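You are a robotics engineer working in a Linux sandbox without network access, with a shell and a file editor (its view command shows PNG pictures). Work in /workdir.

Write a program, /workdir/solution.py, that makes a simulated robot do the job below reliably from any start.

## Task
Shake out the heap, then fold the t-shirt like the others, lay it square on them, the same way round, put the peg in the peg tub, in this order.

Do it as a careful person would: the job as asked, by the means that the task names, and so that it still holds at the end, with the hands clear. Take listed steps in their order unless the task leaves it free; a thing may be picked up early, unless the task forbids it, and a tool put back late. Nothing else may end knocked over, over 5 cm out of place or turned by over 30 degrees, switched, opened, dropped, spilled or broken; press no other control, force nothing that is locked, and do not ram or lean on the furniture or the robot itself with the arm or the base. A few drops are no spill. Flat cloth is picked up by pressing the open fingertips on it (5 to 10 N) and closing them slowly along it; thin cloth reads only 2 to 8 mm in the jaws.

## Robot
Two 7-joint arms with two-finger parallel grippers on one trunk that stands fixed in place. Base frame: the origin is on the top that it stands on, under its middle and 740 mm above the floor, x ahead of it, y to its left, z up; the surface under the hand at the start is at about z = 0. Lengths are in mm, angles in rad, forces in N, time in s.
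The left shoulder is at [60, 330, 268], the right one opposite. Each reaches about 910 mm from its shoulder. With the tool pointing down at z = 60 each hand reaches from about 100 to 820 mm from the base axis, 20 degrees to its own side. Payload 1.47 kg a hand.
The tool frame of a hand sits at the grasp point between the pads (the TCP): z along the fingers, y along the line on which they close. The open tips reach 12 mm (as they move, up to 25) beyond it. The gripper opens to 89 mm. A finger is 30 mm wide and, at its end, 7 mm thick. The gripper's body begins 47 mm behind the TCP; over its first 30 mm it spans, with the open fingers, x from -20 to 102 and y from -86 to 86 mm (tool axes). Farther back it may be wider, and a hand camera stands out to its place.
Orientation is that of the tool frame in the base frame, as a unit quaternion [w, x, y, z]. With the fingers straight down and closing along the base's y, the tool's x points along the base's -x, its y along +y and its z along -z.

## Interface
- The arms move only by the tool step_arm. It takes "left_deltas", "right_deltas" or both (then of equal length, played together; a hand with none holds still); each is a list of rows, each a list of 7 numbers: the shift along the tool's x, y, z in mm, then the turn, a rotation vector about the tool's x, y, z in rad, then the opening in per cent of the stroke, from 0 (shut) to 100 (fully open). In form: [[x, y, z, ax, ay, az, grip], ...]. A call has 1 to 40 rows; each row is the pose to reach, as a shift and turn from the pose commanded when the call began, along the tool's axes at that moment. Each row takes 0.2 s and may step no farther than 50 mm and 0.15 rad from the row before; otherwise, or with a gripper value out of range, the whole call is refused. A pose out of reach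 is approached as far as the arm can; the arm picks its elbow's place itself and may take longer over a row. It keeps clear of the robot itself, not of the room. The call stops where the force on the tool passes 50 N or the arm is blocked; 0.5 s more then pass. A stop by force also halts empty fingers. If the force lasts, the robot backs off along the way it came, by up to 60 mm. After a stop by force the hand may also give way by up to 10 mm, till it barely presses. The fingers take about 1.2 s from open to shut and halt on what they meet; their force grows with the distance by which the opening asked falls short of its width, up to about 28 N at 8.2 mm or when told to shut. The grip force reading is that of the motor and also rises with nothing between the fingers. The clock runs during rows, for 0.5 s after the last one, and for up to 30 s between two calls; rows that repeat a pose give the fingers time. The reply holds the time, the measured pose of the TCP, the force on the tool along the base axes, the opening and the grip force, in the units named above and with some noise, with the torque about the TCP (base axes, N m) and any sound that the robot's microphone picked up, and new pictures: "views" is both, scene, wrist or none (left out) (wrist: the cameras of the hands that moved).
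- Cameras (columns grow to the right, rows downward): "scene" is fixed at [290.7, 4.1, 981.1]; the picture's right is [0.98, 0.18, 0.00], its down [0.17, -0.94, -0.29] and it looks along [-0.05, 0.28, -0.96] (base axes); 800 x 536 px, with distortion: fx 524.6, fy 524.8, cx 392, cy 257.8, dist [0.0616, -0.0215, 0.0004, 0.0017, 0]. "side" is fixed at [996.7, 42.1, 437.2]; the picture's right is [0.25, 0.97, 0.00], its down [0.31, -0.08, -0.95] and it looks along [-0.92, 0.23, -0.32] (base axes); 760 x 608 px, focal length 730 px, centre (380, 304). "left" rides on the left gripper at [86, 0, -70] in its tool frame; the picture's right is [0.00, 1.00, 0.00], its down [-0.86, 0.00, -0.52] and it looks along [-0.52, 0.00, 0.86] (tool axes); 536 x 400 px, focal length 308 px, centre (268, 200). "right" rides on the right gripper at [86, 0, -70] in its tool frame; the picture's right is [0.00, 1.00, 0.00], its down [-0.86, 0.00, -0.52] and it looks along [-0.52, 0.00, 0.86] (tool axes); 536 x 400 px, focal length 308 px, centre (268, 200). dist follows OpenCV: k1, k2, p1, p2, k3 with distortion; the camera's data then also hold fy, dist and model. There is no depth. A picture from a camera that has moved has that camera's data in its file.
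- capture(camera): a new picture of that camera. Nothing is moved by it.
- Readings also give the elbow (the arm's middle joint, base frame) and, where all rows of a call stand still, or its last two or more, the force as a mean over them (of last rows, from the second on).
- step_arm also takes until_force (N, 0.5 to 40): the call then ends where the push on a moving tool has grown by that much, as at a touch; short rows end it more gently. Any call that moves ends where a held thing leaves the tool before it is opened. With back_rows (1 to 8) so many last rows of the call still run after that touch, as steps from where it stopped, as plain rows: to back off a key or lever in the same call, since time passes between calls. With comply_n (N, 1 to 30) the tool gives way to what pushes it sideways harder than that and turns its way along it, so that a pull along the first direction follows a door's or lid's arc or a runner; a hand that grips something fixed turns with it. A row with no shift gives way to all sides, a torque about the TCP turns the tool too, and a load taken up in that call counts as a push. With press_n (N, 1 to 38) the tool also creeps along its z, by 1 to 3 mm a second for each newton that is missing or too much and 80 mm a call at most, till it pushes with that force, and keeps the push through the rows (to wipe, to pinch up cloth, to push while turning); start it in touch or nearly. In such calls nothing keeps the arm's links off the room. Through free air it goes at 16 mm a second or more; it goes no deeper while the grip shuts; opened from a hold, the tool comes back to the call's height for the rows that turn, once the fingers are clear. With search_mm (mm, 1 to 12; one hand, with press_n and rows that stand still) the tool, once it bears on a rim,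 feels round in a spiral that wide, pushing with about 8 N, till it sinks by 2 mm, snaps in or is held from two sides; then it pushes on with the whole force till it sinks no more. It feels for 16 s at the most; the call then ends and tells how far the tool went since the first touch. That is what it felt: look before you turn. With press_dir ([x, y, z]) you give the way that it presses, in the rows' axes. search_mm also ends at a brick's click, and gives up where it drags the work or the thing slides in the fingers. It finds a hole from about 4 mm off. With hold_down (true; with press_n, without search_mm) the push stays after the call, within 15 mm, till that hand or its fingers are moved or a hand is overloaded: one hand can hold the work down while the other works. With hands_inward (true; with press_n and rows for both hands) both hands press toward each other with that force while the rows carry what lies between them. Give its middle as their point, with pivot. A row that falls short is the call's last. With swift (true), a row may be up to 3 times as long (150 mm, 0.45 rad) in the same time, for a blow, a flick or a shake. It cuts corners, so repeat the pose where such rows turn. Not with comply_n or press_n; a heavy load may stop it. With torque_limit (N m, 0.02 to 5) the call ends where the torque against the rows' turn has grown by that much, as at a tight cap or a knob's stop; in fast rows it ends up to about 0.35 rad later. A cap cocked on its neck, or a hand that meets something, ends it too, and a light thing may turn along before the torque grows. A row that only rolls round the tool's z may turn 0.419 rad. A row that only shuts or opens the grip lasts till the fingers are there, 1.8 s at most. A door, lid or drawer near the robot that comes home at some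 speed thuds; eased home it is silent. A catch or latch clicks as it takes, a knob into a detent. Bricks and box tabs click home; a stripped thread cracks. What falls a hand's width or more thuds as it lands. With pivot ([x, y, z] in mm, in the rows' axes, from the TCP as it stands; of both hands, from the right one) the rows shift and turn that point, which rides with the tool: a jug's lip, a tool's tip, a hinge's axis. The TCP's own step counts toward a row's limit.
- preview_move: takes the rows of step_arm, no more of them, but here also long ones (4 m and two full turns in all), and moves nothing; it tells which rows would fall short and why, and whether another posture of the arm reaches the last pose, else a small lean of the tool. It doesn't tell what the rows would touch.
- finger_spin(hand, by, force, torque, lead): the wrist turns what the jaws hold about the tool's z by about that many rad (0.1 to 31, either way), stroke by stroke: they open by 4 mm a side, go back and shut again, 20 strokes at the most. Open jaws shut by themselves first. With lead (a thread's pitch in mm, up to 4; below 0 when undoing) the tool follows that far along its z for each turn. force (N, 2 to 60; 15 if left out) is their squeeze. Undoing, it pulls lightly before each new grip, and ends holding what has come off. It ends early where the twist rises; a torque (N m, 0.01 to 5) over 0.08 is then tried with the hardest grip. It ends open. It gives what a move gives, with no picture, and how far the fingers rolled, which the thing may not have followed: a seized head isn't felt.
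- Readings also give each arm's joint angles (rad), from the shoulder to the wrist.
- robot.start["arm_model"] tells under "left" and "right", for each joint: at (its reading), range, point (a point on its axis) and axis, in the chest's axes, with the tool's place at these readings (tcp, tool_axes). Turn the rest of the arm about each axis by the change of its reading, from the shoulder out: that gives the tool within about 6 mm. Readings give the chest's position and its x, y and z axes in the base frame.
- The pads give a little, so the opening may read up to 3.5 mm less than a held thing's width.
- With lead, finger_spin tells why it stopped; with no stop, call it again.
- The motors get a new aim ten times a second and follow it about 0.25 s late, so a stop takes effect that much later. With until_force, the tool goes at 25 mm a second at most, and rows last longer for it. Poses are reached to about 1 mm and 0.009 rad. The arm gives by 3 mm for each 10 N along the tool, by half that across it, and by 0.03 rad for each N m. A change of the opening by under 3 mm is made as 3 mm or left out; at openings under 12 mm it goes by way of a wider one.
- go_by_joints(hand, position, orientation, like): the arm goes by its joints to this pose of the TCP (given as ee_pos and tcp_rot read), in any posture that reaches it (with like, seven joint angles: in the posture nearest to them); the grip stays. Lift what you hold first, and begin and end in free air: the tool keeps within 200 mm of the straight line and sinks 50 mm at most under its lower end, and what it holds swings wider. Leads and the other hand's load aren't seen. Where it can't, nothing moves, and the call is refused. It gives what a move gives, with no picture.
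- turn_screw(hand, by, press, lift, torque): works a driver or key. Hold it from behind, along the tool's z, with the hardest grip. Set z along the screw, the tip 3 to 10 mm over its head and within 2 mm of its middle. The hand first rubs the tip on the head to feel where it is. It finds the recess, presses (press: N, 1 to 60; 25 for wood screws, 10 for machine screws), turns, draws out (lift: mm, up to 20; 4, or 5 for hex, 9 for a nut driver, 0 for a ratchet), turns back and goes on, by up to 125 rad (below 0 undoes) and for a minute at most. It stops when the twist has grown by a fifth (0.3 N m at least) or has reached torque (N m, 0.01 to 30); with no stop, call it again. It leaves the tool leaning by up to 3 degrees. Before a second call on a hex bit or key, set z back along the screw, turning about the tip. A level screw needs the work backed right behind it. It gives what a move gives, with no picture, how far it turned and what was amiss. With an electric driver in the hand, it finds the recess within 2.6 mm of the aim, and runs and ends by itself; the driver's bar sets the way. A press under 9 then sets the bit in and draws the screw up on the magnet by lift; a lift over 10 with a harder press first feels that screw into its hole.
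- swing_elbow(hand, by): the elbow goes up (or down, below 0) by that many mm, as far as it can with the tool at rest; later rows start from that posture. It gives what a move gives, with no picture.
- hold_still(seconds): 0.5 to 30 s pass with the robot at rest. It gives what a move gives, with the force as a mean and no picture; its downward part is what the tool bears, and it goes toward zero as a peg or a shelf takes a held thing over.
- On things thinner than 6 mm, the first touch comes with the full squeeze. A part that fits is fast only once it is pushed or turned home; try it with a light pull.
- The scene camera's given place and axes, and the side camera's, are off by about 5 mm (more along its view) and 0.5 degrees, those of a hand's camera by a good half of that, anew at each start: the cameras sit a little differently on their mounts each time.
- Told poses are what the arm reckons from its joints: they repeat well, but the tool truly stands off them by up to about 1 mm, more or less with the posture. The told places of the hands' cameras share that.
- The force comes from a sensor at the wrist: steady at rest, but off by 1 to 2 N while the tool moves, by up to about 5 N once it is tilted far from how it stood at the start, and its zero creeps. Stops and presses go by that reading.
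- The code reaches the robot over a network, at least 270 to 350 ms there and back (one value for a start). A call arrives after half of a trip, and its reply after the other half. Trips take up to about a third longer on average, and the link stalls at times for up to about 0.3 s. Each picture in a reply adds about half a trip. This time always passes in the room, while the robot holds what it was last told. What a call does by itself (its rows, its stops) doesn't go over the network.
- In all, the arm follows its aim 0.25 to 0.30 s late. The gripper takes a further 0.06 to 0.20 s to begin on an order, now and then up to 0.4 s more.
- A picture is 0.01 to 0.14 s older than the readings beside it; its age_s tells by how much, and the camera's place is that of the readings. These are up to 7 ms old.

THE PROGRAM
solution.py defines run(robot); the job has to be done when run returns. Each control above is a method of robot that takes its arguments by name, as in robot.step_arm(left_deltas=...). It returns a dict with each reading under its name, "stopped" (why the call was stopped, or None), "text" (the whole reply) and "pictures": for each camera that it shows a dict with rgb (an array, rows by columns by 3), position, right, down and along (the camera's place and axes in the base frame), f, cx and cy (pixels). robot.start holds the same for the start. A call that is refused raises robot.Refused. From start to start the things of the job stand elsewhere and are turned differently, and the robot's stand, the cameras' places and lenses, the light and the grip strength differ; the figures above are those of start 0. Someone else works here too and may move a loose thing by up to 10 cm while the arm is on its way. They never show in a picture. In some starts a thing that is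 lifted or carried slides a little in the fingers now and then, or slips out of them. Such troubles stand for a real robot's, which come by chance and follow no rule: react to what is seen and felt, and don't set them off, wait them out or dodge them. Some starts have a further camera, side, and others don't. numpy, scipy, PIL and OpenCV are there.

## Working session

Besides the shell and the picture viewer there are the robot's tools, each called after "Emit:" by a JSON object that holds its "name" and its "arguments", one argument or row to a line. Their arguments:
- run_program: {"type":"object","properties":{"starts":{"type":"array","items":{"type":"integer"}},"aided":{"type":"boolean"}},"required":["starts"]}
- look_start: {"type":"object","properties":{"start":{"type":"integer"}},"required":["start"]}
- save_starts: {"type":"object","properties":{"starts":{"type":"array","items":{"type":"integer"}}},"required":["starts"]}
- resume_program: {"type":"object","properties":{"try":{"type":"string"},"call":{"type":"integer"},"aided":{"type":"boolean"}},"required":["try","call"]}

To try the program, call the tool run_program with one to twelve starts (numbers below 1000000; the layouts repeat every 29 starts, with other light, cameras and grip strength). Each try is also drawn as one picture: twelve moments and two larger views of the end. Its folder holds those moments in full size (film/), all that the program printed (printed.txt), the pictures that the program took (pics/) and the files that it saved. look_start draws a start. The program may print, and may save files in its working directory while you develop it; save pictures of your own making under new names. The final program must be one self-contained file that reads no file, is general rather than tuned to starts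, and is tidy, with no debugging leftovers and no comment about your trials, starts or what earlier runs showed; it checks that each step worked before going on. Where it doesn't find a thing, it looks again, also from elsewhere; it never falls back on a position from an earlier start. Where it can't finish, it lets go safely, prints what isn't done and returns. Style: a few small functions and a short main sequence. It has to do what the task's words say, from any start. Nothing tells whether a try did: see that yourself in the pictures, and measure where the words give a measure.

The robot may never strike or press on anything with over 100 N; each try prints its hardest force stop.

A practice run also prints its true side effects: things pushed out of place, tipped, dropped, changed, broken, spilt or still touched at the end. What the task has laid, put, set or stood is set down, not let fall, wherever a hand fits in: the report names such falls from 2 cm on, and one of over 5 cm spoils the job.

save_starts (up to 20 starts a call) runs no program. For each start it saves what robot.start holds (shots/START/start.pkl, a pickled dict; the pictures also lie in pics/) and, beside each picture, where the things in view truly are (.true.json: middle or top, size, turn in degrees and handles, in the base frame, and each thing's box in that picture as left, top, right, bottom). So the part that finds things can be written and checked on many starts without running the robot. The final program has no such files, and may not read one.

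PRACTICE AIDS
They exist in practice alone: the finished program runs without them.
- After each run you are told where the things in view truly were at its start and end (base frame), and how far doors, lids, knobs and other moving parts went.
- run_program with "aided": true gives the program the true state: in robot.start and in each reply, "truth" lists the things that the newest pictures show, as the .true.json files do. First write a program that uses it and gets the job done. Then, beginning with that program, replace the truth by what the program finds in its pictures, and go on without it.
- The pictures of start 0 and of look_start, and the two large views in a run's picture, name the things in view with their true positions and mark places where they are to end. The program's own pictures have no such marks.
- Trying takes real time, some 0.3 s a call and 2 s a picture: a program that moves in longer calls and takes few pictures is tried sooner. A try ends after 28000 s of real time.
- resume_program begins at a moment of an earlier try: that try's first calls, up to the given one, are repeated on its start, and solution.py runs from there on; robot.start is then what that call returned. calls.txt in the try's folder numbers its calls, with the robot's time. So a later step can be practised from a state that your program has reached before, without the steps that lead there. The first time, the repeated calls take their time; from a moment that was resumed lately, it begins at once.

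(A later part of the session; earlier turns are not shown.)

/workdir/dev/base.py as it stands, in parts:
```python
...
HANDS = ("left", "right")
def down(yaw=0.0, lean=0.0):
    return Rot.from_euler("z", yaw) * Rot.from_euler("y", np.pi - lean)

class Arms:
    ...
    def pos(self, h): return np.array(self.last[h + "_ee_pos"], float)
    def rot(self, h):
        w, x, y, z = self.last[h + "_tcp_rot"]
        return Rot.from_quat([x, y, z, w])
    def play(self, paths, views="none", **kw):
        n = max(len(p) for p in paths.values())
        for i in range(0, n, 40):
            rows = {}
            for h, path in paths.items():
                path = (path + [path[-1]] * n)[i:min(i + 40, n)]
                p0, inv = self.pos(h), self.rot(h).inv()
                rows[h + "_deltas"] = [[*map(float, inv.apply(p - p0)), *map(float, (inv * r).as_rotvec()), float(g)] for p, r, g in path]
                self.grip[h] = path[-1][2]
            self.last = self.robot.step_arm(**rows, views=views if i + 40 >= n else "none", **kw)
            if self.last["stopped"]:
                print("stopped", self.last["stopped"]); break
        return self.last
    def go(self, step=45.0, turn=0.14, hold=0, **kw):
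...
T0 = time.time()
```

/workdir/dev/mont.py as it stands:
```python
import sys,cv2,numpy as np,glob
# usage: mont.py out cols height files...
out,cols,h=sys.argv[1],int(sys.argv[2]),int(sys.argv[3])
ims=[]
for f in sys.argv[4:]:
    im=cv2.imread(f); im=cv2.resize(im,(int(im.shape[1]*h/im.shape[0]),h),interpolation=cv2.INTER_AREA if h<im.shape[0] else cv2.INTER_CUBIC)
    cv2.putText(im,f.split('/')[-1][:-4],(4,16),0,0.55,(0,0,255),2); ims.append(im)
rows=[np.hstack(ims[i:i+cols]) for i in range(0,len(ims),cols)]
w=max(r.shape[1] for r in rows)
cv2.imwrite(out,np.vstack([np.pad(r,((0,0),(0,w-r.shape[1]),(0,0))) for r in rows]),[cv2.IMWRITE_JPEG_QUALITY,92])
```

View /workdir/v/a.jpg

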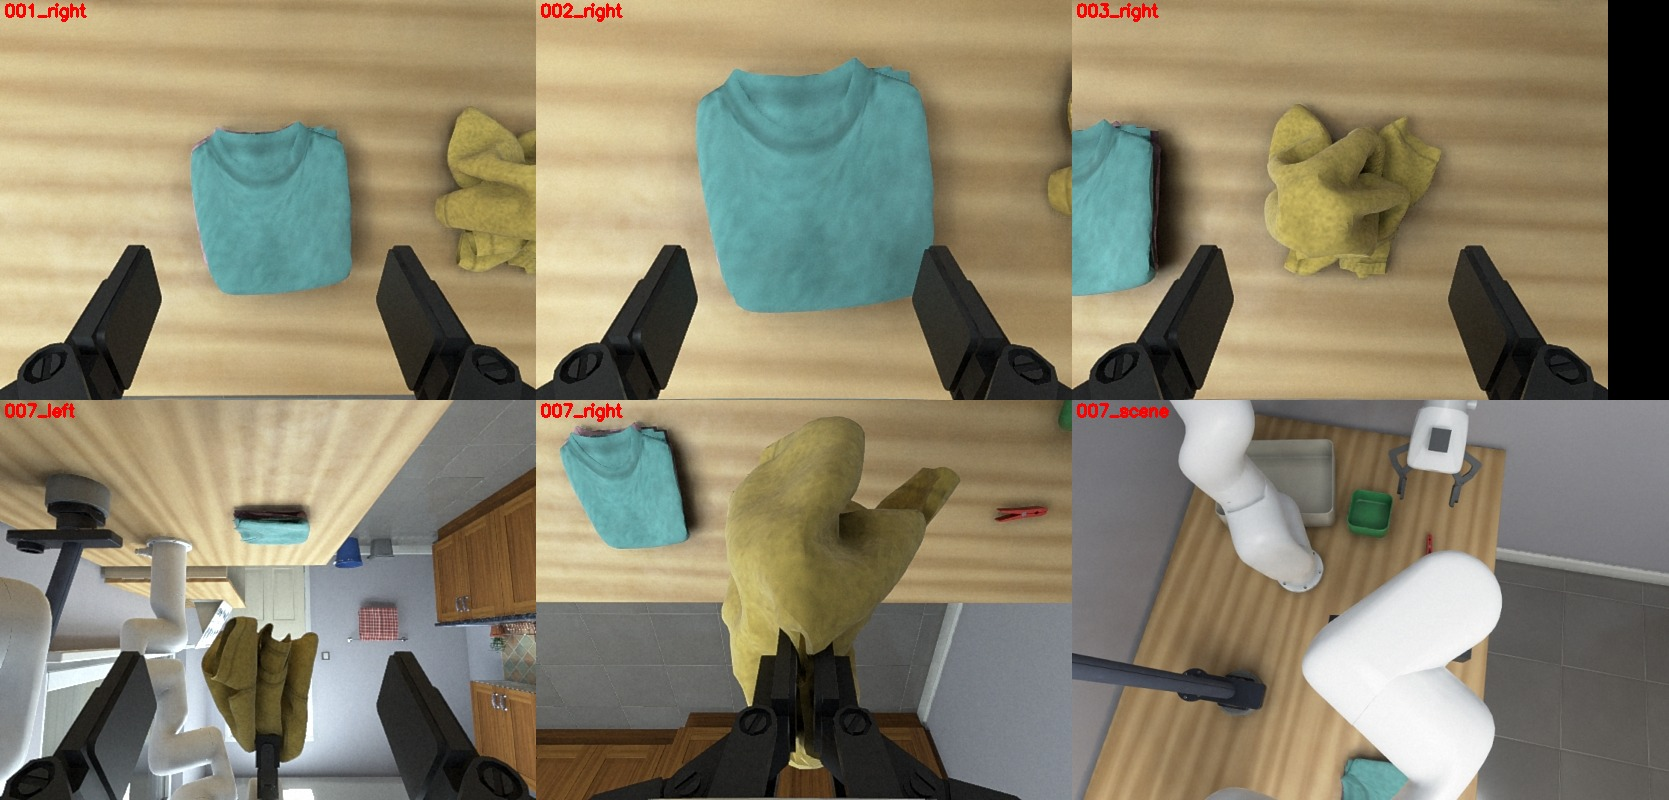

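```bash
cd /workdir; cat >> dev/base.py <<'E'
def shirt(A):
    return [t for t in A.last["truth"] if "yellow" in t["name"]][0]
def brief(A, tag):
    l = A.last; s = [t for t in l.get("truth", []) if "yellow" in t["name"]]
    s = s[0] if s else {}
    print(tag, "t", l["t"], "wall %.0f" % (time.time() - T0), *[f"{h[0]}:{np.round(l[h+'_ee_pos']).astype(int).tolist()} F{l[h+'_force']} w{l[h+'_width']}" for h in HANDS],
          "\n     ", np.array(s.get("own_corners", [])).astype(int).tolist(), s.get("neck"), s.get("lies_open"), s.get("top_z"), flush=True)
def snap(A, name, cam="side"):
    r = A.robot.capture(camera=cam)
    cv2.imwrite(name + ".png", r["pictures"][cam]["rgb"][:, :, ::-1])
    return r["pictures"][cam]
E
cat > dev/e2.py <<'E'
def pinch(A, h, xy, yaw, opening=50):
    A.go(**{h: [([*xy, 90], down(yaw), opening), ([*xy, 30],)]}); 
    A.go(**{h: ([*xy, 0],)}, until_force=5, step=5); brief(A, "touch")
    p, r = A.pos(h), A.rot(h)
    A.play({h: [(p, r, opening)] * 2 + [(p, r, g) for g in np.linspace(opening, 0, 8)] + [(p, r, 0)] * 2}, press_n=7); brief(A, "pinched")
def run(robot):
    A = Arms(robot)
    c = np.array(shirt(A)["centre"])
    A.go(left=([300, 480, 300], down()), right=[([c[0], c[1], 200], down(), 70), ([c[0], c[1], 65],)])
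    A.go(right=(None, None, 0))
    A.go(right=([330, 98, 330],)); brief(A, "up"); snap(A, "a0")
    p, r = A.pos("right"), A.rot("right")
    A.play({"right": [(p + [0, 0, dz], r, 0) for dz in (140, 140, 0, 0, 140, 140, 0, 0, 140, 140, 0, 0)]}, swift=True); brief(A, "shaken"); snap(A, "a1")
    A.go(right=[([330, 200, 200],), ([330, 180, 150],), ([330, 0, 40],)], step=35); brief(A, "laid"); snap(A, "a2")
    A.go(right=(None, None, 60)); 
    A.go(right=[([330, 0, 150],), ([350, 100, 300], down(0, -0.54), 100)], views="wrist"); brief(A, "look")
    oc = np.array(shirt(A)["own_corners"]); c = np.array(shirt(A)["centre"])
    k = max((0, 1), key=lambda i: np.linalg.norm(oc[i, :2] - c[:2]))
    pinch(A, "right", oc[k, :2], 0)
    A.go(right=([330, 98, 500],), left=([330, 450, 300], down(-np.pi/2, 1.0)), views="wrist"); brief(A, "up"); snap(A, "a3")
    p, r = A.pos("right"), A.rot("right")
    A.play({"right": [(p + [0, dz, 0], r, 0) for dz in (50, -50, 50, -50, 50, -50, 0, 0)]}, swift=True); brief(A, "shaken"); snap(A, "a4", "left")
E
cat dev/base.py dev/e2.py > solution.py
```

```text
(no output)
```

Emit:
{"name": "run_program", "arguments": {
  "starts": [0,6,12,13],
  "aided": true
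}}

```text
start 0: the program ran to its end; ended at 42 s after 17 calls; force stops 0; side effects: baby tee is still touched; picture: runs/004_start0/film.png
truly, at the start (base frame, mm): yellow t-shirt middle [342.0, 98.0, 32.0], its own corners (two of the hem, then the upper outer ends) [[287.0, 62.0, 2.0], [326.0, 77.0, 2.0], [421.0, 48.0, 4.0], [306.0, 190.0, 1.0]], the middle of its top edge [422.0, 143.0, 9.0], 25% lying open; peg middle [388.0, 448.0, 8.0], turned -173.0 degrees; peg tub top [217.0, 509.0, 4.0], turned 90.0 degrees; folded teal t-shirt middle [354.0, -163.0, 30.0], turned 96.0 degrees; folded pink t-shirt middle [344.0, -171.0, 10.0], turned 94.0 degrees; peg tub middle [217.0, 509.0, 25.0], turned 90.0 degrees
truly, at the end (base frame, mm): yellow t-shirt middle [359.0, 106.0, 348.0], its own corners (two of the hem, then the upper outer ends) [[330.0, 110.0, 474.0], [345.0, 173.0, 262.0], [404.0, 124.0, 160.0], [297.0, 123.0, 451.0]], the middle of its top edge [328.0, 153.0, 345.0], 14% lying open; peg middle [388.0, 448.0, 8.0], turned -173.0 degrees; peg tub top [217.0, 509.0, 4.0], turned 90.0 degrees; peg tub middle [217.0, 509.0, 25.0], turned 90.0 degrees
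up t 8.5 wall 45 l:[300, 480, 300] F[-0.2, -0.2, 0.0] w88.9 r:[330, 96, 329] F[0.0, -0.2, -0.6] w5.9 
      [[256, 85, 167], [302, 71, 233], [399, 90, 169], [267, 160, 143]] [338.0, 160.0, 180.0] 0.17 341.0
shaken t 13.5 wall 76 l:[300, 480, 300] F[-0.3, -0.3, 0.1] w88.9 r:[330, 97, 329] F[0.2, -0.1, -0.1] w5.5 
      [[259, 94, 166], [302, 72, 233], [392, 98, 168], [264, 163, 144]] [333.0, 164.0, 183.0] 0.16 342.0
laid t 17.6 wall 105 l:[300, 480, 300] F[-0.3, -0.2, 0.2] w88.9 r:[331, 2, 41] F[-0.1, 1.2, 2.1] w5.5 
      [[250, 123, 2], [312, 61, 8], [407, 115, 12], [219, 165, 5]] [304.0, 132.0, 34.0] 0.3 53.0
look t 22.5 wall 130 l:[300, 480, 300] F[-0.1, -0.3, 0.2] w88.9 r:[350, 100, 301] F[0.6, -1.3, 0.3] w88.5 
      [[250, 123, 2], [315, 65, 10], [410, 118, 5], [218, 167, 3]] [306.0, 146.0, 27.0] 0.33 53.0
stopped stopped in row 3 (right hand): the force on the tool changed by as much as was asked; the commanded pose now lies on the row's line, as far along as the tool got
touch t 26.5 wall 143 l:[300, 480, 300] F[-0.3, -0.2, 0.3] w88.9 r:[248, 123, 28] F[0.2, 0.2, 2.2] w44.5 
      [[247, 124, 1], [315, 66, 9], [410, 118, 5], [218, 168, 2]] [307.0, 146.0, 27.0] 0.33 53.0
pinched t 35.8 wall 198 l:[300, 480, 300] F[-0.4, -0.4, 0.1] w88.9 r:[248, 123, 29] F[0.6, -1.7, 7.0] w7.4 
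      [[248, 123, 6], [315, 73, 9], [412, 117, 5], [218, 150, 3]] [310.0, 153.0, 28.0] 0.3 55.0
up t 39.2 wall 221 l:[330, 450, 300] F[-0.5, -0.2, 0.3] w88.9 r:[330, 98, 496] F[0.0, 0.1, -0.6] w4.7 
      [[330, 98, 473], [352, 159, 259], [409, 109, 161], [297, 112, 451]] [329.0, 141.0, 344.0] 0.15 494.0
shaken t 41.4 wall 233 l:[330, 450, 300] F[-0.3, 0.1, 0.0] w88.9 r:[330, 109, 496] F[0.4, 0.1, -0.5] w4.7 
      [[330, 110, 473], [339, 174, 261], [404, 135, 160], [297, 124, 451]] [323.0, 152.0, 346.0] 0.14 494.0

start 6: the program ran to its end; ended at 41 s after 17 calls; force stops 0; side effects: baby tee is still touched; picture: runs/004_start6/film.png
truly, at the start (base frame, mm): yellow t-shirt middle [328.0, 122.0, 32.0], its own corners (two of the hem, then the upper outer ends) [[383.0, 158.0, 2.0], [344.0, 143.0, 2.0], [249.0, 171.0, 4.0], [364.0, 30.0, 1.0]], the middle of its top edge [248.0, 77.0, 9.0], 25% lying open; peg middle [480.0, 417.0, 8.0], turned -108.0 degrees; peg tub top [285.0, 461.0, 4.0], turned 66.0 degrees; peg tub middle [285.0, 461.0, 25.0], turned 66.0 degrees; folded teal t-shirt middle [333.0, -168.0, 30.0], turned 54.0 degrees; folded pink t-shirt middle [325.0, -170.0, 10.0], turned 52.0 degrees
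truly, at the end (base frame, mm): yellow t-shirt middle [317.0, 109.0, 245.0], its own corners (two of the hem, then the upper outer ends) [[336.0, 114.0, 470.0], [387.0, 133.0, 266.0], [242.0, 119.0, 80.0], [325.0, 32.0, 208.0]], the middle of its top edge [341.0, 119.0, 113.0], 14% lying open; peg middle [480.0, 417.0, 8.0], turned -108.0 degrees; peg tub top [285.0, 461.0, 4.0], turned 66.0 degrees; peg tub middle [285.0, 461.0, 25.0], turned 66.0 degrees; washing basket middle [8.0, 584.0, 38.0], turned -21.0 degrees
up t 10.7 wall 63 l:[300, 480, 300] F[0.1, 0.0, 0.3] w88.7 r:[331, 98, 330] F[0.0, -0.1, -0.3] w7.1 
      [[398, 131, 158], [361, 114, 240], [265, 102, 173], [413, 72, 128]] [299.0, 23.0, 188.0] 0.16 341.0
shaken t 15.8 wall 97 l:[300, 480, 300] F[0.0, 0.0, 0.1] w88.7 r:[331, 98, 330] F[-0.2, -0.1, -0.6] w6.8 
      [[390, 131, 156], [359, 114, 239], [265, 99, 172], [413, 65, 126]] [304.0, 24.0, 185.0] 0.16 341.0
laid t 19.9 wall 126 l:[300, 480, 300] F[0.0, -0.1, 0.1] w88.7 r:[330, 1, 42] F[-0.3, 1.0, 3.6] w7.7 
      [[406, 154, 16], [356, 62, 16], [243, 111, 23], [406, 104, 1]] [283.0, 68.0, 3.0] 0.25 54.0
look t 25.8 wall 163 l:[300, 480, 300] F[0.1, -0.1, 0.1] w88.7 r:[347, 103, 296] F[-0.6, -0.1, -0.1] w88.7 
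      [[411, 163, 11], [356, 73, 13], [241, 122, 23], [407, 105, 1]] [282.0, 77.0, 3.0] 0.28 52.0
stopped stopped in row 3 (right hand): the force on the tool changed by as much as was asked; the commanded pose now lies on the row's line, as far along as the tool got
touch t 29.6 wall 175 l:[300, 480, 300] F[0.0, -0.1, 0.1] w88.7 r:[411, 163, 27] F[-0.1, 0.1, 1.5] w44.4 
      [[421, 165, 7], [357, 73, 13], [242, 122, 22], [407, 105, 1]] [282.0, 77.0, 3.0] 0.28 51.0
pinched t 34.4 wall 203 l:[300, 480, 300] F[0.0, -0.2, 0.1] w88.7 r:[412, 164, 27] F[-0.3, -0.9, 6.5] w2.0 
      [[419, 164, 2], [362, 80, 13], [242, 122, 22], [411, 121, 1]] [282.0, 77.0, 3.0] 0.29 50.0
up t 37.9 wall 221 l:[330, 450, 300] F[-0.1, -1.0, 0.3] w88.7 r:[329, 98, 495] F[-0.1, 0.1, -0.6] w2.0 
      [[335, 99, 470], [384, 73, 266], [259, 156, 81], [271, 20, 215]] [332.0, 72.0, 114.0] 0.15 478.0
shaken t 40.0 wall 231 l:[330, 450, 300] F[-0.2, -0.8, 0.2] w88.7 r:[329, 113, 495] F[-0.1, 0.0, -0.4] w2.0 
      [[336, 114, 470], [386, 135, 266], [241, 135, 80], [320, 39, 206]] [340.0, 129.0, 113.0] 0.14 478.0

start 12: the program ran to its end; ended at 45 s after 17 calls; force stops 0; side effects: baby tee is still touched; picture: runs/004_start12/film.png
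truly, at the start (base frame, mm): yellow t-shirt middle [428.0, 22.0, 32.0], its own corners (two of the hem, then the upper outer ends) [[483.0, 58.0, 2.0], [444.0, 43.0, 2.0], [349.0, 71.0, 4.0], [464.0, -70.0, 1.0]], the middle of its top edge [348.0, -23.0, 9.0], 25% lying open; peg middle [557.0, 339.0, 8.0], turned -150.0 degrees; peg tub top [431.0, 300.0, 4.0], turned 75.0 degrees; peg tub middle [431.0, 300.0, 25.0], turned 75.0 degrees; washing basket middle [197.0, 538.0, 38.0], turned -11.0 degrees
truly, at the end (base frame, mm): yellow t-shirt middle [311.0, 116.0, 245.0], its own corners (two of the hem, then the upper outer ends) [[341.0, 124.0, 471.0], [380.0, 121.0, 267.0], [244.0, 132.0, 72.0], [353.0, 68.0, 197.0]], the middle of its top edge [323.0, 104.0, 114.0], 12% lying open; peg middle [557.0, 339.0, 8.0], turned -150.0 degrees; peg tub top [431.0, 300.0, 4.0], turned 75.0 degrees; washing basket middle [197.0, 538.0, 38.0], turned -11.0 degrees; peg tub middle [431.0, 300.0, 25.0], turned 75.0 degrees
up t 10.3 wall 65 l:[300, 480, 299] F[-0.1, 0.0, -0.1] w88.8 r:[330, 97, 329] F[0.0, -0.2, -0.7] w7.6 
      [[398, 131, 156], [362, 110, 242], [273, 85, 183], [426, 69, 132]] [277.0, 42.0, 194.0] 0.17 340.0
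shaken t 15.4 wall 100 l:[300, 480, 299] F[-0.1, 0.0, 0.0] w88.8 r:[330, 97, 330] F[-0.3, -0.3, -1.1] w7.6 
      [[397, 128, 154], [361, 110, 242], [270, 85, 185], [418, 64, 129]] [276.0, 41.0, 197.0] 0.16 342.0
laid t 19.6 wall 131 l:[300, 481, 299] F[0.0, 0.0, -0.1] w88.8 r:[331, 1, 43] F[-0.2, 1.4, 5.6] w8.4 
      [[410, 160, 23], [360, 55, 16], [232, 86, 7], [414, 121, 1]] [255.0, 54.0, 9.0] 0.27 55.0
look t 25.7 wall 172 l:[300, 480, 300] F[0.0, 0.0, -0.1] w88.8 r:[349, 102, 294] F[-0.2, -0.2, 0.0] w88.8 
      [[412, 170, 10], [360, 64, 17], [229, 93, 4], [415, 121, 1]] [254.0, 61.0, 9.0] 0.29 54.0
stopped stopped in row 3 (right hand): the force on the tool changed by as much as was asked; the commanded pose now lies on the row's line, as far along as the tool got
touch t 29.5 wall 183 l:[300, 481, 299] F[0.0, 0.0, -0.2] w88.8 r:[412, 170, 27] F[-0.1, -0.2, 0.6] w44.4 
      [[419, 170, 4], [361, 65, 16], [228, 93, 4], [416, 117, 1]] [254.0, 61.0, 9.0] 0.3 54.0
pinched t 39.0 wall 231 l:[300, 480, 300] F[-0.1, 0.0, 0.0] w88.8 r:[413, 170, 28] F[0.1, -0.8, 7.0] w2.8 
      [[423, 170, 9], [362, 67, 14], [228, 93, 4], [418, 125, 1]] [255.0, 62.0, 9.0] 0.3 57.0
stopped stopped in row 13 (left hand): the arm was blocked; the commanded pose is now the measured one
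up t 42.6 wall 250 l:[330, 445, 301] F[0.5, -0.2, -0.7] w88.8 r:[331, 100, 490] F[0.3, 0.1, -0.5] w2.8 
      [[341, 100, 472], [378, 93, 267], [239, 142, 76], [336, 47, 197]] [309.0, 87.0, 114.0] 0.13 474.0
shaken t 44.7 wall 260 l:[330, 445, 301] F[-0.1, -0.3, -0.5] w88.8 r:[331, 123, 489] F[0.0, 0.1, -1.0] w2.8 
      [[342, 124, 471], [378, 143, 266], [239, 149, 73], [360, 97, 192]] [321.0, 133.0, 113.0] 0.12 473.0

start 13: the program ran to its end; ended at 41 s after 17 calls; force stops 0; side effects: baby tee is still touched; picture: runs/004_start13/film.png
truly, at the start (base frame, mm): yellow t-shirt middle [378.0, 72.0, 32.0], its own corners (two of the hem, then the upper outer ends) [[433.0, 108.0, 2.0], [394.0, 93.0, 2.0], [299.0, 121.0, 4.0], [414.0, -20.0, 1.0]], the middle of its top edge [298.0, 27.0, 9.0], 25% lying open; peg middle [437.0, 373.0, 8.0], turned 50.0 degrees; peg tub top [307.0, 354.0, 4.0], turned 96.0 degrees; peg tub middle [307.0, 354.0, 25.0], turned 96.0 degrees; folded teal t-shirt middle [429.0, -232.0, 30.0], turned 120.0 degrees; folded pink t-shirt middle [425.0, -241.0, 10.0], turned 118.0 degrees
truly, at the end (base frame, mm): yellow t-shirt middle [321.0, 110.0, 253.0], its own corners (two of the hem, then the upper outer ends) [[332.0, 112.0, 475.0], [357.0, 112.0, 254.0], [260.0, 105.0, 76.0], [392.0, 168.0, 218.0]], the middle of its top edge [352.0, 97.0, 129.0], 12% lying open; peg middle [437.0, 373.0, 8.0], turned 50.0 degrees; peg tub top [307.0, 354.0, 4.0], turned 96.0 degrees; peg tub middle [307.0, 354.0, 25.0], turned 96.0 degrees; washing basket middle [11.0, 561.0, 38.0], turned 12.0 degrees
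up t 10.9 wall 64 l:[300, 480, 300] F[0.0, 0.1, 0.0] w88.8 r:[330, 97, 330] F[0.0, 0.0, -0.4] w6.4 
      [[407, 130, 166], [356, 118, 247], [265, 106, 174], [416, 59, 136]] [309.0, 26.0, 183.0] 0.17 342.0
shaken t 16.0 wall 100 l:[300, 480, 300] F[0.1, 0.0, -0.1] w88.8 r:[331, 98, 329] F[0.0, -0.2, -0.3] w6.4 
      [[405, 126, 163], [359, 117, 246], [267, 98, 173], [411, 54, 134]] [312.0, 27.0, 181.0] 0.16 342.0
laid t 20.4 wall 128 l:[300, 480, 300] F[0.1, 0.0, -0.2] w88.8 r:[330, 1, 42] F[-0.1, 1.2, 3.5] w6.9 
      [[407, 157, 20], [356, 58, 18], [246, 107, 20], [407, 117, 1]] [281.0, 58.0, 1.0] 0.25 55.0
look t 25.3 wall 157 l:[300, 480, 300] F[0.2, 0.1, -0.1] w88.8 r:[349, 100, 300] F[0.2, 0.4, 0.5] w88.3 
      [[413, 168, 10], [358, 75, 18], [245, 127, 19], [410, 122, 1]] [279.0, 75.0, 1.0] 0.28 52.0
stopped stopped in row 3 (right hand): the force on the tool changed by as much as was asked; the commanded pose now lies on the row's line, as far along as the tool got
touch t 29.8 wall 170 l:[300, 480, 300] F[0.3, 0.1, -0.2] w88.8 r:[412, 168, 28] F[0.0, 0.1, 1.7] w45.3 
      [[419, 172, 6], [359, 76, 18], [245, 127, 19], [410, 122, 1]] [279.0, 75.0, 1.0] 0.28 51.0
pinched t 34.3 wall 195 l:[300, 480, 301] F[0.2, 0.0, -0.1] w88.8 r:[413, 168, 28] F[-0.6, -1.0, 6.8] w2.8 
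      [[416, 169, 8], [362, 85, 17], [243, 125, 19], [412, 140, 1]] [280.0, 75.0, 1.0] 0.28 52.0
up t 38.0 wall 216 l:[330, 450, 300] F[0.0, 0.1, 0.1] w88.8 r:[329, 98, 495] F[-0.2, 0.0, -1.0] w2.3 
      [[333, 98, 475], [350, 81, 254], [251, 121, 79], [407, 115, 216]] [332.0, 61.0, 130.0] 0.14 484.0
shaken t 40.3 wall 226 l:[329, 450, 300] F[-0.3, 0.1, 0.1] w88.8 r:[329, 112, 495] F[0.0, 0.2, -0.5] w2.8 
      [[332, 112, 475], [355, 124, 253], [256, 110, 76], [382, 183, 220]] [351.0, 114.0, 129.0] 0.12 484.0
```

```bash
cd /workdir; ls -la --time-style=full-iso runs/ runs/004*/
```

```text
runs/:
total 28
drwxr-xr-x 7 agent agent 4096 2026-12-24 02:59:29.717580737 +0000 .
drwxr-xr-x 8 agent agent 4096 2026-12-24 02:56:35.805588547 +0000 ..
drwxr-xr-x 4 agent agent 4096 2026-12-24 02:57:57.437584881 +0000 003_start0
drwxr-xr-x 4 agent agent 4096 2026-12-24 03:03:50.397569030 +0000 004_start0
drwxr-xr-x 4 agent agent 4096 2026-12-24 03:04:31.917567165 +0000 004_start12
drwxr-xr-x 4 agent agent 4096 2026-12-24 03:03:50.753569014 +0000 004_start13
drwxr-xr-x 4 agent agent 4096 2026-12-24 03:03:46.101569223 +0000 004_start6

runs/004_start0/:
total 3380
drwxr-xr-x 4 agent agent    4096 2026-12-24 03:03:50.397569030 +0000 .
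drwxr-xr-x 7 agent agent    4096 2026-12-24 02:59:29.717580737 +0000 ..
-rw-r--r-- 1 agent agent  505161 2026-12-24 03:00:16.425578639 +0000 a0.png
-rw-r--r-- 1 agent agent  504253 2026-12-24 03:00:48.641577192 +0000 a1.png
-rw-r--r-- 1 agent agent  512833 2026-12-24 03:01:16.777575929 +0000 a2.png
-rw-r--r-- 1 agent agent  511864 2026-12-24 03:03:14.793570629 +0000 a3.png
-rw-r--r-- 1 agent agent  358096 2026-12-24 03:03:24.349570200 +0000 a4.png
-rw-r--r-- 1 agent agent     305 1970-01-01 00:00:00.000000000 +0000 calls.txt
drwxr-xr-x 2 agent agent    4096 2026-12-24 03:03:50.385569030 +0000 film
-rw-r--r-- 1 agent agent 1021341 1970-01-01 00:00:00.000000000 +0000 film.png
drwxr-xr-x 2 agent agent    4096 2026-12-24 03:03:24.330105652 +0000 pics
-rw-r--r-- 1 agent agent    1826 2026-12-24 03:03:21.785570315 +0000 printed.txt
-rw-r--r-- 1 agent agent    5122 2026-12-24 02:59:27.917920761 +0000 solution.py

runs/004_start12/:
total 3848
drwxr-xr-x 4 agent agent    4096 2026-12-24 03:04:31.917567165 +0000 .
drwxr-xr-x 7 agent agent    4096 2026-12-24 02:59:29.717580737 +0000 ..
-rw-r--r-- 1 agent agent  565093 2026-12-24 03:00:38.453577650 +0000 a0.png
-rw-r--r-- 1 agent agent  565905 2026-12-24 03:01:14.969576010 +0000 a1.png
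-rw-r--r-- 1 agent agent  559272 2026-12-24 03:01:45.961574618 +0000 a2.png
-rw-r--r-- 1 agent agent  578257 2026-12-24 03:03:45.001569272 +0000 a3.png
-rw-r--r-- 1 agent agent  337738 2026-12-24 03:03:53.101568908 +0000 a4.png
-rw-r--r-- 1 agent agent     307 1970-01-01 00:00:00.000000000 +0000 calls.txt
drwxr-xr-x 2 agent agent    4096 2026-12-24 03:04:31.905567166 +0000 film
-rw-r--r-- 1 agent agent 1289181 1970-01-01 00:00:00.000000000 +0000 film.png
drwxr-xr-x 2 agent agent    4096 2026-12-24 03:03:53.058990837 +0000 pics
-rw-r--r-- 1 agent agent    1920 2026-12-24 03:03:50.549569023 +0000 printed.txt
-rw-r--r-- 1 agent agent    5122 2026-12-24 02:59:29.721345558 +0000 solution.py

runs/004_start13/:
total 3688
drwxr-xr-x 4 agent agent    4096 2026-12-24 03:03:50.753569014 +0000 .
drwxr-xr-x 7 agent agent    4096 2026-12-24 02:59:29.717580737 +0000 ..
-rw-r--r-- 1 agent agent  550204 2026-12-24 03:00:36.057577757 +0000 a0.png
-rw-r--r-- 1 agent agent  550570 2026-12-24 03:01:12.137576137 +0000 a1.png
-rw-r--r-- 1 agent agent  556467 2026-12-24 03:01:40.677574855 +0000 a2.png
-rw-r--r-- 1 agent agent  551854 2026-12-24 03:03:08.349570918 +0000 a3.png
-rw-r--r-- 1 agent agent  330631 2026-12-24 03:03:17.801570494 +0000 a4.png
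-rw-r--r-- 1 agent agent     307 1970-01-01 00:00:00.000000000 +0000 calls.txt
drwxr-xr-x 2 agent agent    4096 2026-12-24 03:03:50.741569014 +0000 film
-rw-r--r-- 1 agent agent 1192778 1970-01-01 00:00:00.000000000 +0000 film.png
drwxr-xr-x 2 agent agent    4096 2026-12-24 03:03:17.774673697 +0000 pics
-rw-r--r-- 1 agent agent    1818 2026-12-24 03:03:14.929570623 +0000 printed.txt
-rw-r--r-- 1 agent agent    5122 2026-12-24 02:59:27.742135591 +0000 solution.py

runs/004_start6/:
total 3704
drwxr-xr-x 4 agent agent    4096 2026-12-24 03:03:46.101569223 +0000 .
drwxr-xr-x 7 agent agent    4096 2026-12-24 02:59:29.717580737 +0000 ..
-rw-r--r-- 1 agent agent  548332 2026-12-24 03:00:36.825577723 +0000 a0.png
-rw-r--r-- 1 agent agent  548724 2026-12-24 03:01:10.637576204 +0000 a1.png
-rw-r--r-- 1 agent agent  534667 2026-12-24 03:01:41.061574838 +0000 a2.png
-rw-r--r-- 1 agent agent  558465 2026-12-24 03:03:15.345570604 +0000 a3.png
-rw-r--r-- 1 agent agent  311830 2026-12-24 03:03:23.405570242 +0000 a4.png
-rw-r--r-- 1 agent agent     307 1970-01-01 00:00:00.000000000 +0000 calls.txt
drwxr-xr-x 2 agent agent    4096 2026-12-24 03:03:46.093569223 +0000 film
-rw-r--r-- 1 agent agent 1247881 1970-01-01 00:00:00.000000000 +0000 film.png
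drwxr-xr-x 2 agent agent    4096 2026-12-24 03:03:23.383698202 +0000 pics
-rw-r--r-- 1 agent agent    1824 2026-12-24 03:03:21.566665416 +0000 printed.txt
-rw-r--r-- 1 agent agent    5122 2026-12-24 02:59:29.533158443 +0000 solution.py
```

```bash
cd /workdir; python3 dev/mont.py v/a.jpg 4 360 runs/004_start6/a{0,2,3,4}.png runs/004_start13/a{1,2,3,4}.png; ls runs/004_start6/pics
```

```text
000_left.json
000_left.png
000_right.json
000_right.png
000_scene.json
000_scene.png
000_side.json
000_side.png
005_side.json
005_side.png
008_side.json
008_side.png
010_side.json
010_side.png
013_right.json
013_right.png
018_left.json
018_left.png
018_right.json
018_right.png
020_side.json
020_side.png
022_left.json
022_left.png
```

View /workdir/v/a.jpg

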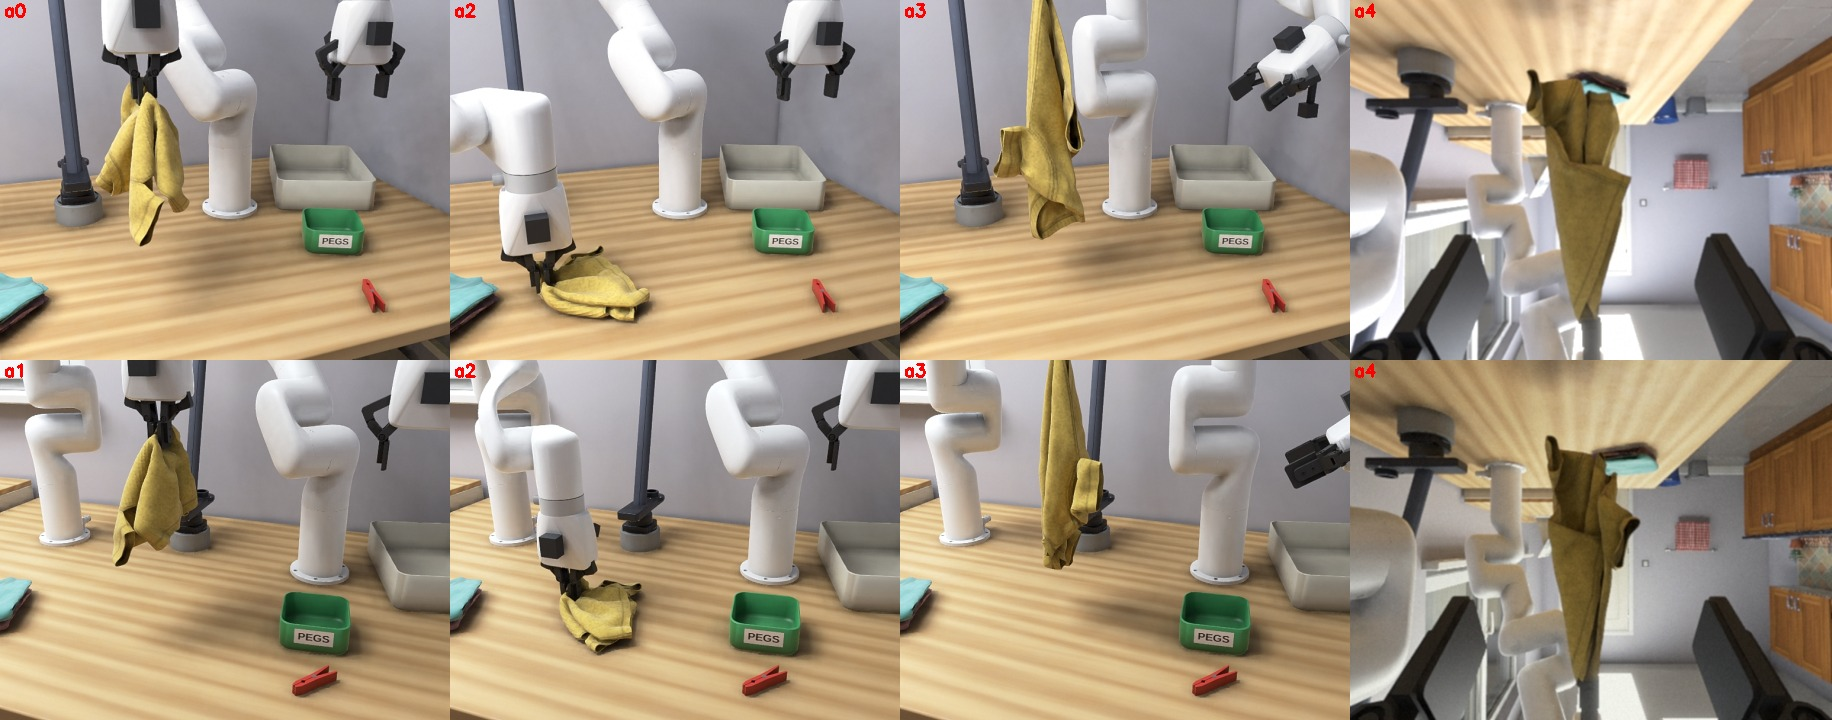

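```bash
cd /workdir
cat > dev/e3.py <<'E'
def frame(z, y):
    z = np.array(z, float); z /= np.linalg.norm(z); y = np.array(y, float); y -= z * (y @ z); y /= np.linalg.norm(y)
    return Rot.from_matrix(np.column_stack([np.cross(y, z), y, z]))
def run(robot):
    A = Arms(robot)
    A.go(left=([330, 400, 300],), right=([330, 40, 495], down(np.pi/2)), hold=2); brief(A, "turned")
    oc = np.array(shirt(A)["own_corners"]); ax = A.pos("right")
    d = oc[1] - ax; print(d)
    a = np.arctan2(d[1], d[0]); print(a)
    A.go(right=(None, down(np.pi/2 + (np.pi/2 - a))), hold=4); brief(A, "turned")
    oc = np.array(shirt(A)["own_corners"])
    R = frame([0, -1, -0.5], [1, 0, 0])
    A.go(left=(oc[1] + [0, 150, 70], R, 70), views="wrist"); brief(A, "pre")
    oc = np.array(shirt(A)["own_corners"])
    A.go(left=(oc[1] + [0, 5, 5], R, 70), views="wrist", step=25); snap(A, "a0")
    A.go(left=(None, None, 0)); brief(A, "got")
    A.go(left=([330, 200, 450], frame([0, -1, -1.5], [1, 0, 0])), right=([330, -10, 450], frame([0, 1, -1.5], [-1, 0, 0])), hold=2); brief(A, "spread"); snap(A, "a1")
    for w in (115, 125, 135):
        A.go(left=([330, 95 + w, 450],), right=([330, 95 - w, 450],), hold=3); brief(A, "spread")
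        if abs(A.last["left_force"][1] - A.last["right_force"][1]) > 3: break
    snap(A, "a2")
    w -= 3
    A.go(**{h: [([x, 95 + s * w, z],) for x, z in ((480, 400), (460, 310), (140, 40))] for h, s in (("left", 1), ("right", -1))}, step=35); brief(A, "laid"); snap(A, "a3")
    A.go(left=(None, None, 40), right=(None, None, 40))
    A.go(left=[(A.pos("left") + [0, 30, 60],), ([300, 480, 300], down())], right=[(A.pos("right") + [0, -30, 60],), ([350, 95, 320], down(0, -.54), 100)], views="both"); brief(A, "look")
E
cat dev/base.py dev/e3.py > solution.py
```

```text
(no output)
```

Emit:
{"name": "resume_program", "arguments": {
  "try": "004_start6",
  "call": 17,
  "aided": true
}}

```text
start 6: the program ran to its end; ended at 69 s after 15 calls; force stops 0; side effects: none; picture: runs/005_start6/film.png
truly, at the start (base frame, mm): yellow t-shirt middle [328.0, 122.0, 32.0], its own corners (two of the hem, then the upper outer ends) [[383.0, 158.0, 2.0], [344.0, 143.0, 2.0], [249.0, 171.0, 4.0], [364.0, 30.0, 1.0]], the middle of its top edge [248.0, 77.0, 9.0], 25% lying open; peg middle [480.0, 417.0, 8.0], turned -108.0 degrees; peg tub top [285.0, 461.0, 4.0], turned 66.0 degrees; peg tub middle [285.0, 461.0, 25.0], turned 66.0 degrees; folded teal t-shirt middle [333.0, -168.0, 30.0], turned 54.0 degrees; folded pink t-shirt middle [325.0, -170.0, 10.0], turned 52.0 degrees
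truly, at the end (base frame, mm): yellow t-shirt middle [410.0, 121.0, 22.0], its own corners (two of the hem, then the upper outer ends) [[348.0, 31.0, 10.0], [425.0, 127.0, 50.0], [349.0, 196.0, 1.0], [429.0, -6.0, 1.0]], the middle of its top edge [400.0, 159.0, 2.0], 27% lying open; peg middle [480.0, 417.0, 8.0], turned -108.0 degrees; peg tub top [285.0, 461.0, 4.0], turned 66.0 degrees; peg tub middle [285.0, 461.0, 25.0], turned 66.0 degrees; folded teal t-shirt middle [333.0, -168.0, 30.0], turned 54.0 degrees; folded pink t-shirt middle [325.0, -170.0, 10.0], turned 52.0 degrees; washing basket middle [8.0, 584.0, 38.0], turned -21.0 degrees
turned t 44.3 wall 291 l:[330, 400, 300] F[-0.3, -0.6, 0.2] w88.7 r:[330, 39, 493] F[0.0, -0.1, -0.3] w2.0 
      [[329, 44, 468], [308, 99, 263], [322, -42, 75], [408, 40, 205]] [320.0, 55.0, 109.0] 0.14 476.0
[ -21.9   59.9 -229.9]
1.9213087887657283
turned t 46.6 wall 301 l:[330, 400, 300] F[-0.1, -0.6, 0.3] w88.7 r:[330, 40, 493] F[0.0, 0.1, -0.3] w2.0 
      [[331, 45, 467], [336, 99, 262], [285, -35, 75], [401, 3, 205]] [328.0, 54.0, 108.0] 0.14 476.0
pre t 48.3 wall 310 l:[335, 248, 332] F[0.3, -1.0, 0.2] w62.1 r:[330, 39, 493] F[-0.1, 0.0, -0.4] w2.0 
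      [[331, 45, 468], [338, 98, 262], [278, -33, 76], [401, 4, 205]] [326.0, 54.0, 108.0] 0.14 476.0
got t 53.5 wall 334 l:[339, 104, 266] F[-0.4, -0.9, 0.3] w2.7 r:[330, 40, 493] F[0.1, 0.0, -0.3] w2.0 
      [[331, 45, 468], [338, 100, 260], [284, -27, 75], [405, -2, 207]] [335.0, 54.0, 108.0] 0.13 476.0
spread t 55.8 wall 346 l:[330, 200, 450] F[-0.2, -0.9, -0.1] w2.7 r:[330, -10, 450] F[-0.4, -1.3, -1.2] w2.0 
      [[329, 8, 432], [330, 199, 443], [297, 192, 171], [374, -3, 162]] [294.0, 140.0, 124.0] 0.17 457.0
spread t 57.9 wall 358 l:[330, 209, 450] F[-0.1, -1.3, -0.2] w2.7 r:[330, -20, 450] F[-0.5, -0.8, -1.2] w2.0 
      [[329, -1, 432], [330, 207, 443], [302, 206, 166], [360, -9, 162]] [296.0, 131.0, 124.0] 0.16 456.0
spread t 59.6 wall 367 l:[330, 220, 450] F[-0.1, -2.9, -0.3] w2.7 r:[330, -29, 450] F[-0.3, 0.4, -1.2] w2.0 
      [[330, -11, 431], [329, 214, 444], [287, 203, 168], [366, -13, 164]] [297.0, 131.0, 126.0] 0.17 456.0
laid t 62.6 wall 385 l:[421, 219, 419] F[-0.4, -2.2, -0.5] w2.7 r:[408, -28, 424] F[0.2, 0.4, -1.4] w2.0 
      [[407, -10, 405], [420, 213, 413], [405, 185, 134], [469, -28, 145]] [435.0, 130.0, 93.0] 0.19 425.0
look t 68.9 wall 412 l:[300, 480, 300] F[0.2, -0.3, 0.1] w36.0 r:[349, 95, 320] F[-0.6, 0.0, -0.6] w88.7 
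      [[348, 31, 10], [425, 127, 50], [349, 196, 1], [429, -6, 1]] [400.0, 159.0, 2.0] 0.27 75.0
```

```bash
cd /workdir; python3 dev/mont.py v/a.jpg 3 400 runs/005_start6/a{0,2,3}.png; tail -16 runs/005_start6/calls.txt; python3 - <<'E'
s=open('/workdir/dev/base.py').read()
s=s.replace('''            if self.last["stopped"]:
                print("stopped", self.last["stopped"]); break''','''            extra = [l for l in self.last["text"].split("\\n") if not l.startswith(("t:", "left_", "right_", "chest", "left joints", "right joints"))]
            if extra: print("   TEXT", extra)
            if self.last["stopped"]:
                break''')
open('/workdir/dev/base.py','w').write(s)
E
```

```text
17 40.3 s capture
18 44.3 s step_arm
19 46.6 s step_arm
20 48.3 s step_arm
21 50.7 s step_arm
22 51.2 s capture
23 53.5 s step_arm
24 55.8 s step_arm
25 56.1 s capture
26 57.9 s step_arm
27 59.6 s step_arm
28 59.9 s capture
29 62.6 s step_arm
30 62.9 s capture
31 64.8 s step_arm
32 68.9 s step_arm
```

View /workdir/v/a.jpg

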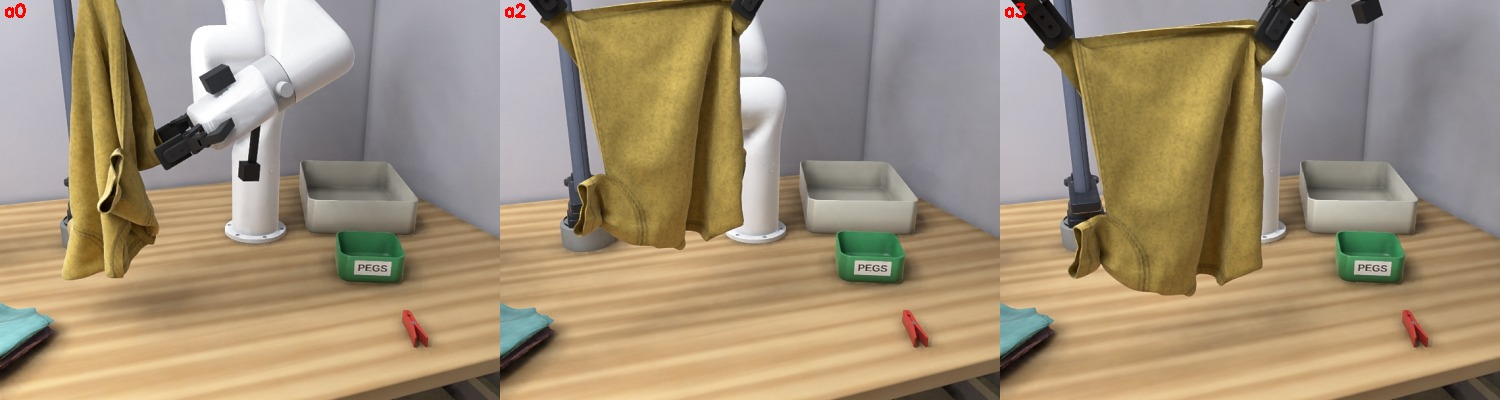

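```bash
cd /workdir; cat >> dev/base.py <<'E'
def frame(z, y):
    z = np.array(z, float); z /= np.linalg.norm(z); y = np.array(y, float); y -= z * (y @ z); y /= np.linalg.norm(y)
    return Rot.from_matrix(np.column_stack([np.cross(y, z), y, z]))
E
cat > dev/e4.py <<'E'
def run(robot):
    A = Arms(robot)
    print(A.last["text"])
    w = 122
    A.go(**{h: [([x, 95 + s * w, z],) for x, z in ((480, 400), (460, 310), (140, 40))] for h, s in (("left", 1), ("right", -1))}, step=35); brief(A, "laid"); 
    print(A.last["text"])
    if A.pos("left")[2] > 100:
        A.go(**{h: [([x, 95 + s * w, z], frame([0, -s, -4], [s, 0, 0])) for x, z in ((430, 380), (430, 310), (140, 40))] for h, s in (("left", 1), ("right", -1))}, step=35); brief(A, "laid"); 
        print(A.last["text"])
    snap(A, "a3")
    if A.pos("left")[2] > 100: return
    A.go(left=(None, None, 40), right=(None, None, 40))
    A.go(left=[(A.pos("left") + [0, 30, 60],), ([300, 480, 300], down())], right=[(A.pos("right") + [0, -30, 60],), ([350, 95, 320], down(0, -.54), 100)], views="both"); brief(A, "look")
E
cat dev/base.py dev/e4.py > solution.py
```

```text
(no output)
```

Emit:
{"name": "resume_program", "arguments": {
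  "try": "005_start6",
  "call": 27,
  "aided": true
}}

```text
start 6: the program ran to its end; ended at 64 s after 3 calls; force stops 0; side effects: baby tee is still touched; picture: runs/006_start6/film.png
truly, at the start (base frame, mm): yellow t-shirt middle [328.0, 122.0, 32.0], its own corners (two of the hem, then the upper outer ends) [[383.0, 158.0, 2.0], [344.0, 143.0, 2.0], [249.0, 171.0, 4.0], [364.0, 30.0, 1.0]], the middle of its top edge [248.0, 77.0, 9.0], 25% lying open; peg middle [480.0, 417.0, 8.0], turned -108.0 degrees; peg tub top [285.0, 461.0, 4.0], turned 66.0 degrees; peg tub middle [285.0, 461.0, 25.0], turned 66.0 degrees; folded teal t-shirt middle [333.0, -168.0, 30.0], turned 54.0 degrees; folded pink t-shirt middle [325.0, -170.0, 10.0], turned 52.0 degrees
truly, at the end (base frame, mm): yellow t-shirt middle [414.0, 103.0, 231.0], its own corners (two of the hem, then the upper outer ends) [[408.0, -10.0, 402.0], [423.0, 212.0, 399.0], [368.0, 204.0, 124.0], [423.0, -39.0, 134.0]], the middle of its top edge [392.0, 112.0, 81.0], 16% lying open; peg middle [480.0, 417.0, 8.0], turned -108.0 degrees; folded teal t-shirt middle [333.0, -168.0, 30.0], turned 54.0 degrees; folded pink t-shirt middle [325.0, -170.0, 10.0], turned 52.0 degrees
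t 62.1 wall 88 l:[421, 219, 419] F[-0.2, -2.1, -0.3] w2.7 r:[408, -28, 423] F[0.3, 0.3, -1.4] w2.0 
      [[407, -9, 405], [420, 212, 413], [406, 184, 134], [470, -26, 144]] [436.0, 131.0, 93.0] 0.19 425.0
t: 62.1
left_ee_pos: [420.6, 218.7, 419.1]
left_tcp_rot: [0.206, 0.676, 0.677, -0.205]
left_force: [-0.2, -2.1, -0.3]
left_ft_torque: [0.11, -0.01, 0.0]
left_width: 2.7
left_grasp_force: 20.8
left_joint angles: [1.061, -0.637, -0.77, 2.016, 0.124, 1.395, 1.915]
left_elbow: [22.0, 474.0, 525.9]
right_ee_pos: [407.6, -28.1, 423.2]
right_tcp_rot: [0.205, -0.676, 0.677, 0.205]
right_force: [0.3, 0.3, -1.4]
right_ft_torque: [0.33, 0.0, -0.02]
right_width: 2.0
right_grasp_force: 17.0
right_joint angles: [0.007, 1.799, 2.892, 1.85, -1.58, 2.313, -3.06]
right_elbow: [357.1, -314.9, 250.9]
right hand out of reach, approached as far as the arm can: row 3 (row 3: joint 7 at its end (1 is at the shoulder); short by 13.0 mm and 0.0 rad)
left joints allow a turn about the tool's z of: [6.109, -1.396]
right joints allow a turn about the tool's z of: [6.109, 0.0]
chest position: [-0.2, -0.2, 268.0]
chest axes: [[1.0, 0.0, 0.0], [0.0, 1.0, 0.0], [0.0, 0.0, 1.0]]
   TEXT ['right hand out of reach, approached as far as the arm can: row 1 (row 1: joint 7 at its end (1 is at the shoulder); short by 13.0 mm and 0.087 rad)']
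laid t 63.2 wall 93 l:[423, 218, 407] F[-0.3, -2.3, -0.2] w2.7 r:[409, -28, 420] F[-0.1, 0.1, -1.2] w2.0 
      [[408, -10, 402], [423, 212, 400], [386, 180, 121], [442, -33, 134]] [417.0, 114.0, 80.0] 0.17 411.0
t: 63.2
left_ee_pos: [423.3, 217.8, 407.1]
left_tcp_rot: [0.166, 0.687, 0.687, -0.166]
left_force: [-0.3, -2.3, -0.2]
left_ft_torque: [0.12, -0.03, 0.0]
left_width: 2.7
left_grasp_force: 20.8
left_joint angles: [1.049, -0.581, -0.735, 2.0, 0.065, 1.415, 1.934]
left_elbow: [27.0, 459.1, 534.1]
right_ee_pos: [408.8, -28.5, 420.4]
right_tcp_rot: [0.2, -0.677, 0.68, 0.2]
right_force: [-0.1, 0.1, -1.2]
right_ft_torque: [0.29, -0.03, -0.04]
right_width: 2.0
right_grasp_force: 17.4
right_joint angles: [-0.028, 1.785, 2.854, 1.845, -1.555, 2.29, -3.06]
right_elbow: [357.0, -324.1, 255.0]
right hand out of reach, approached as far as the arm can: row 1 (row 1: joint 7 at its end (1 is at the shoulder); short by 13.0 mm and 0.087 rad)
left joints allow a turn about the tool's z of: [6.109, -1.396]
right joints allow a turn about the tool's z of: [6.109, 0.0]
chest position: [-0.2, -0.2, 268.0]
chest axes: [[1.0, 0.0, 0.0], [0.0, 1.0, 0.0], [0.0, 0.0, 1.0]]
```

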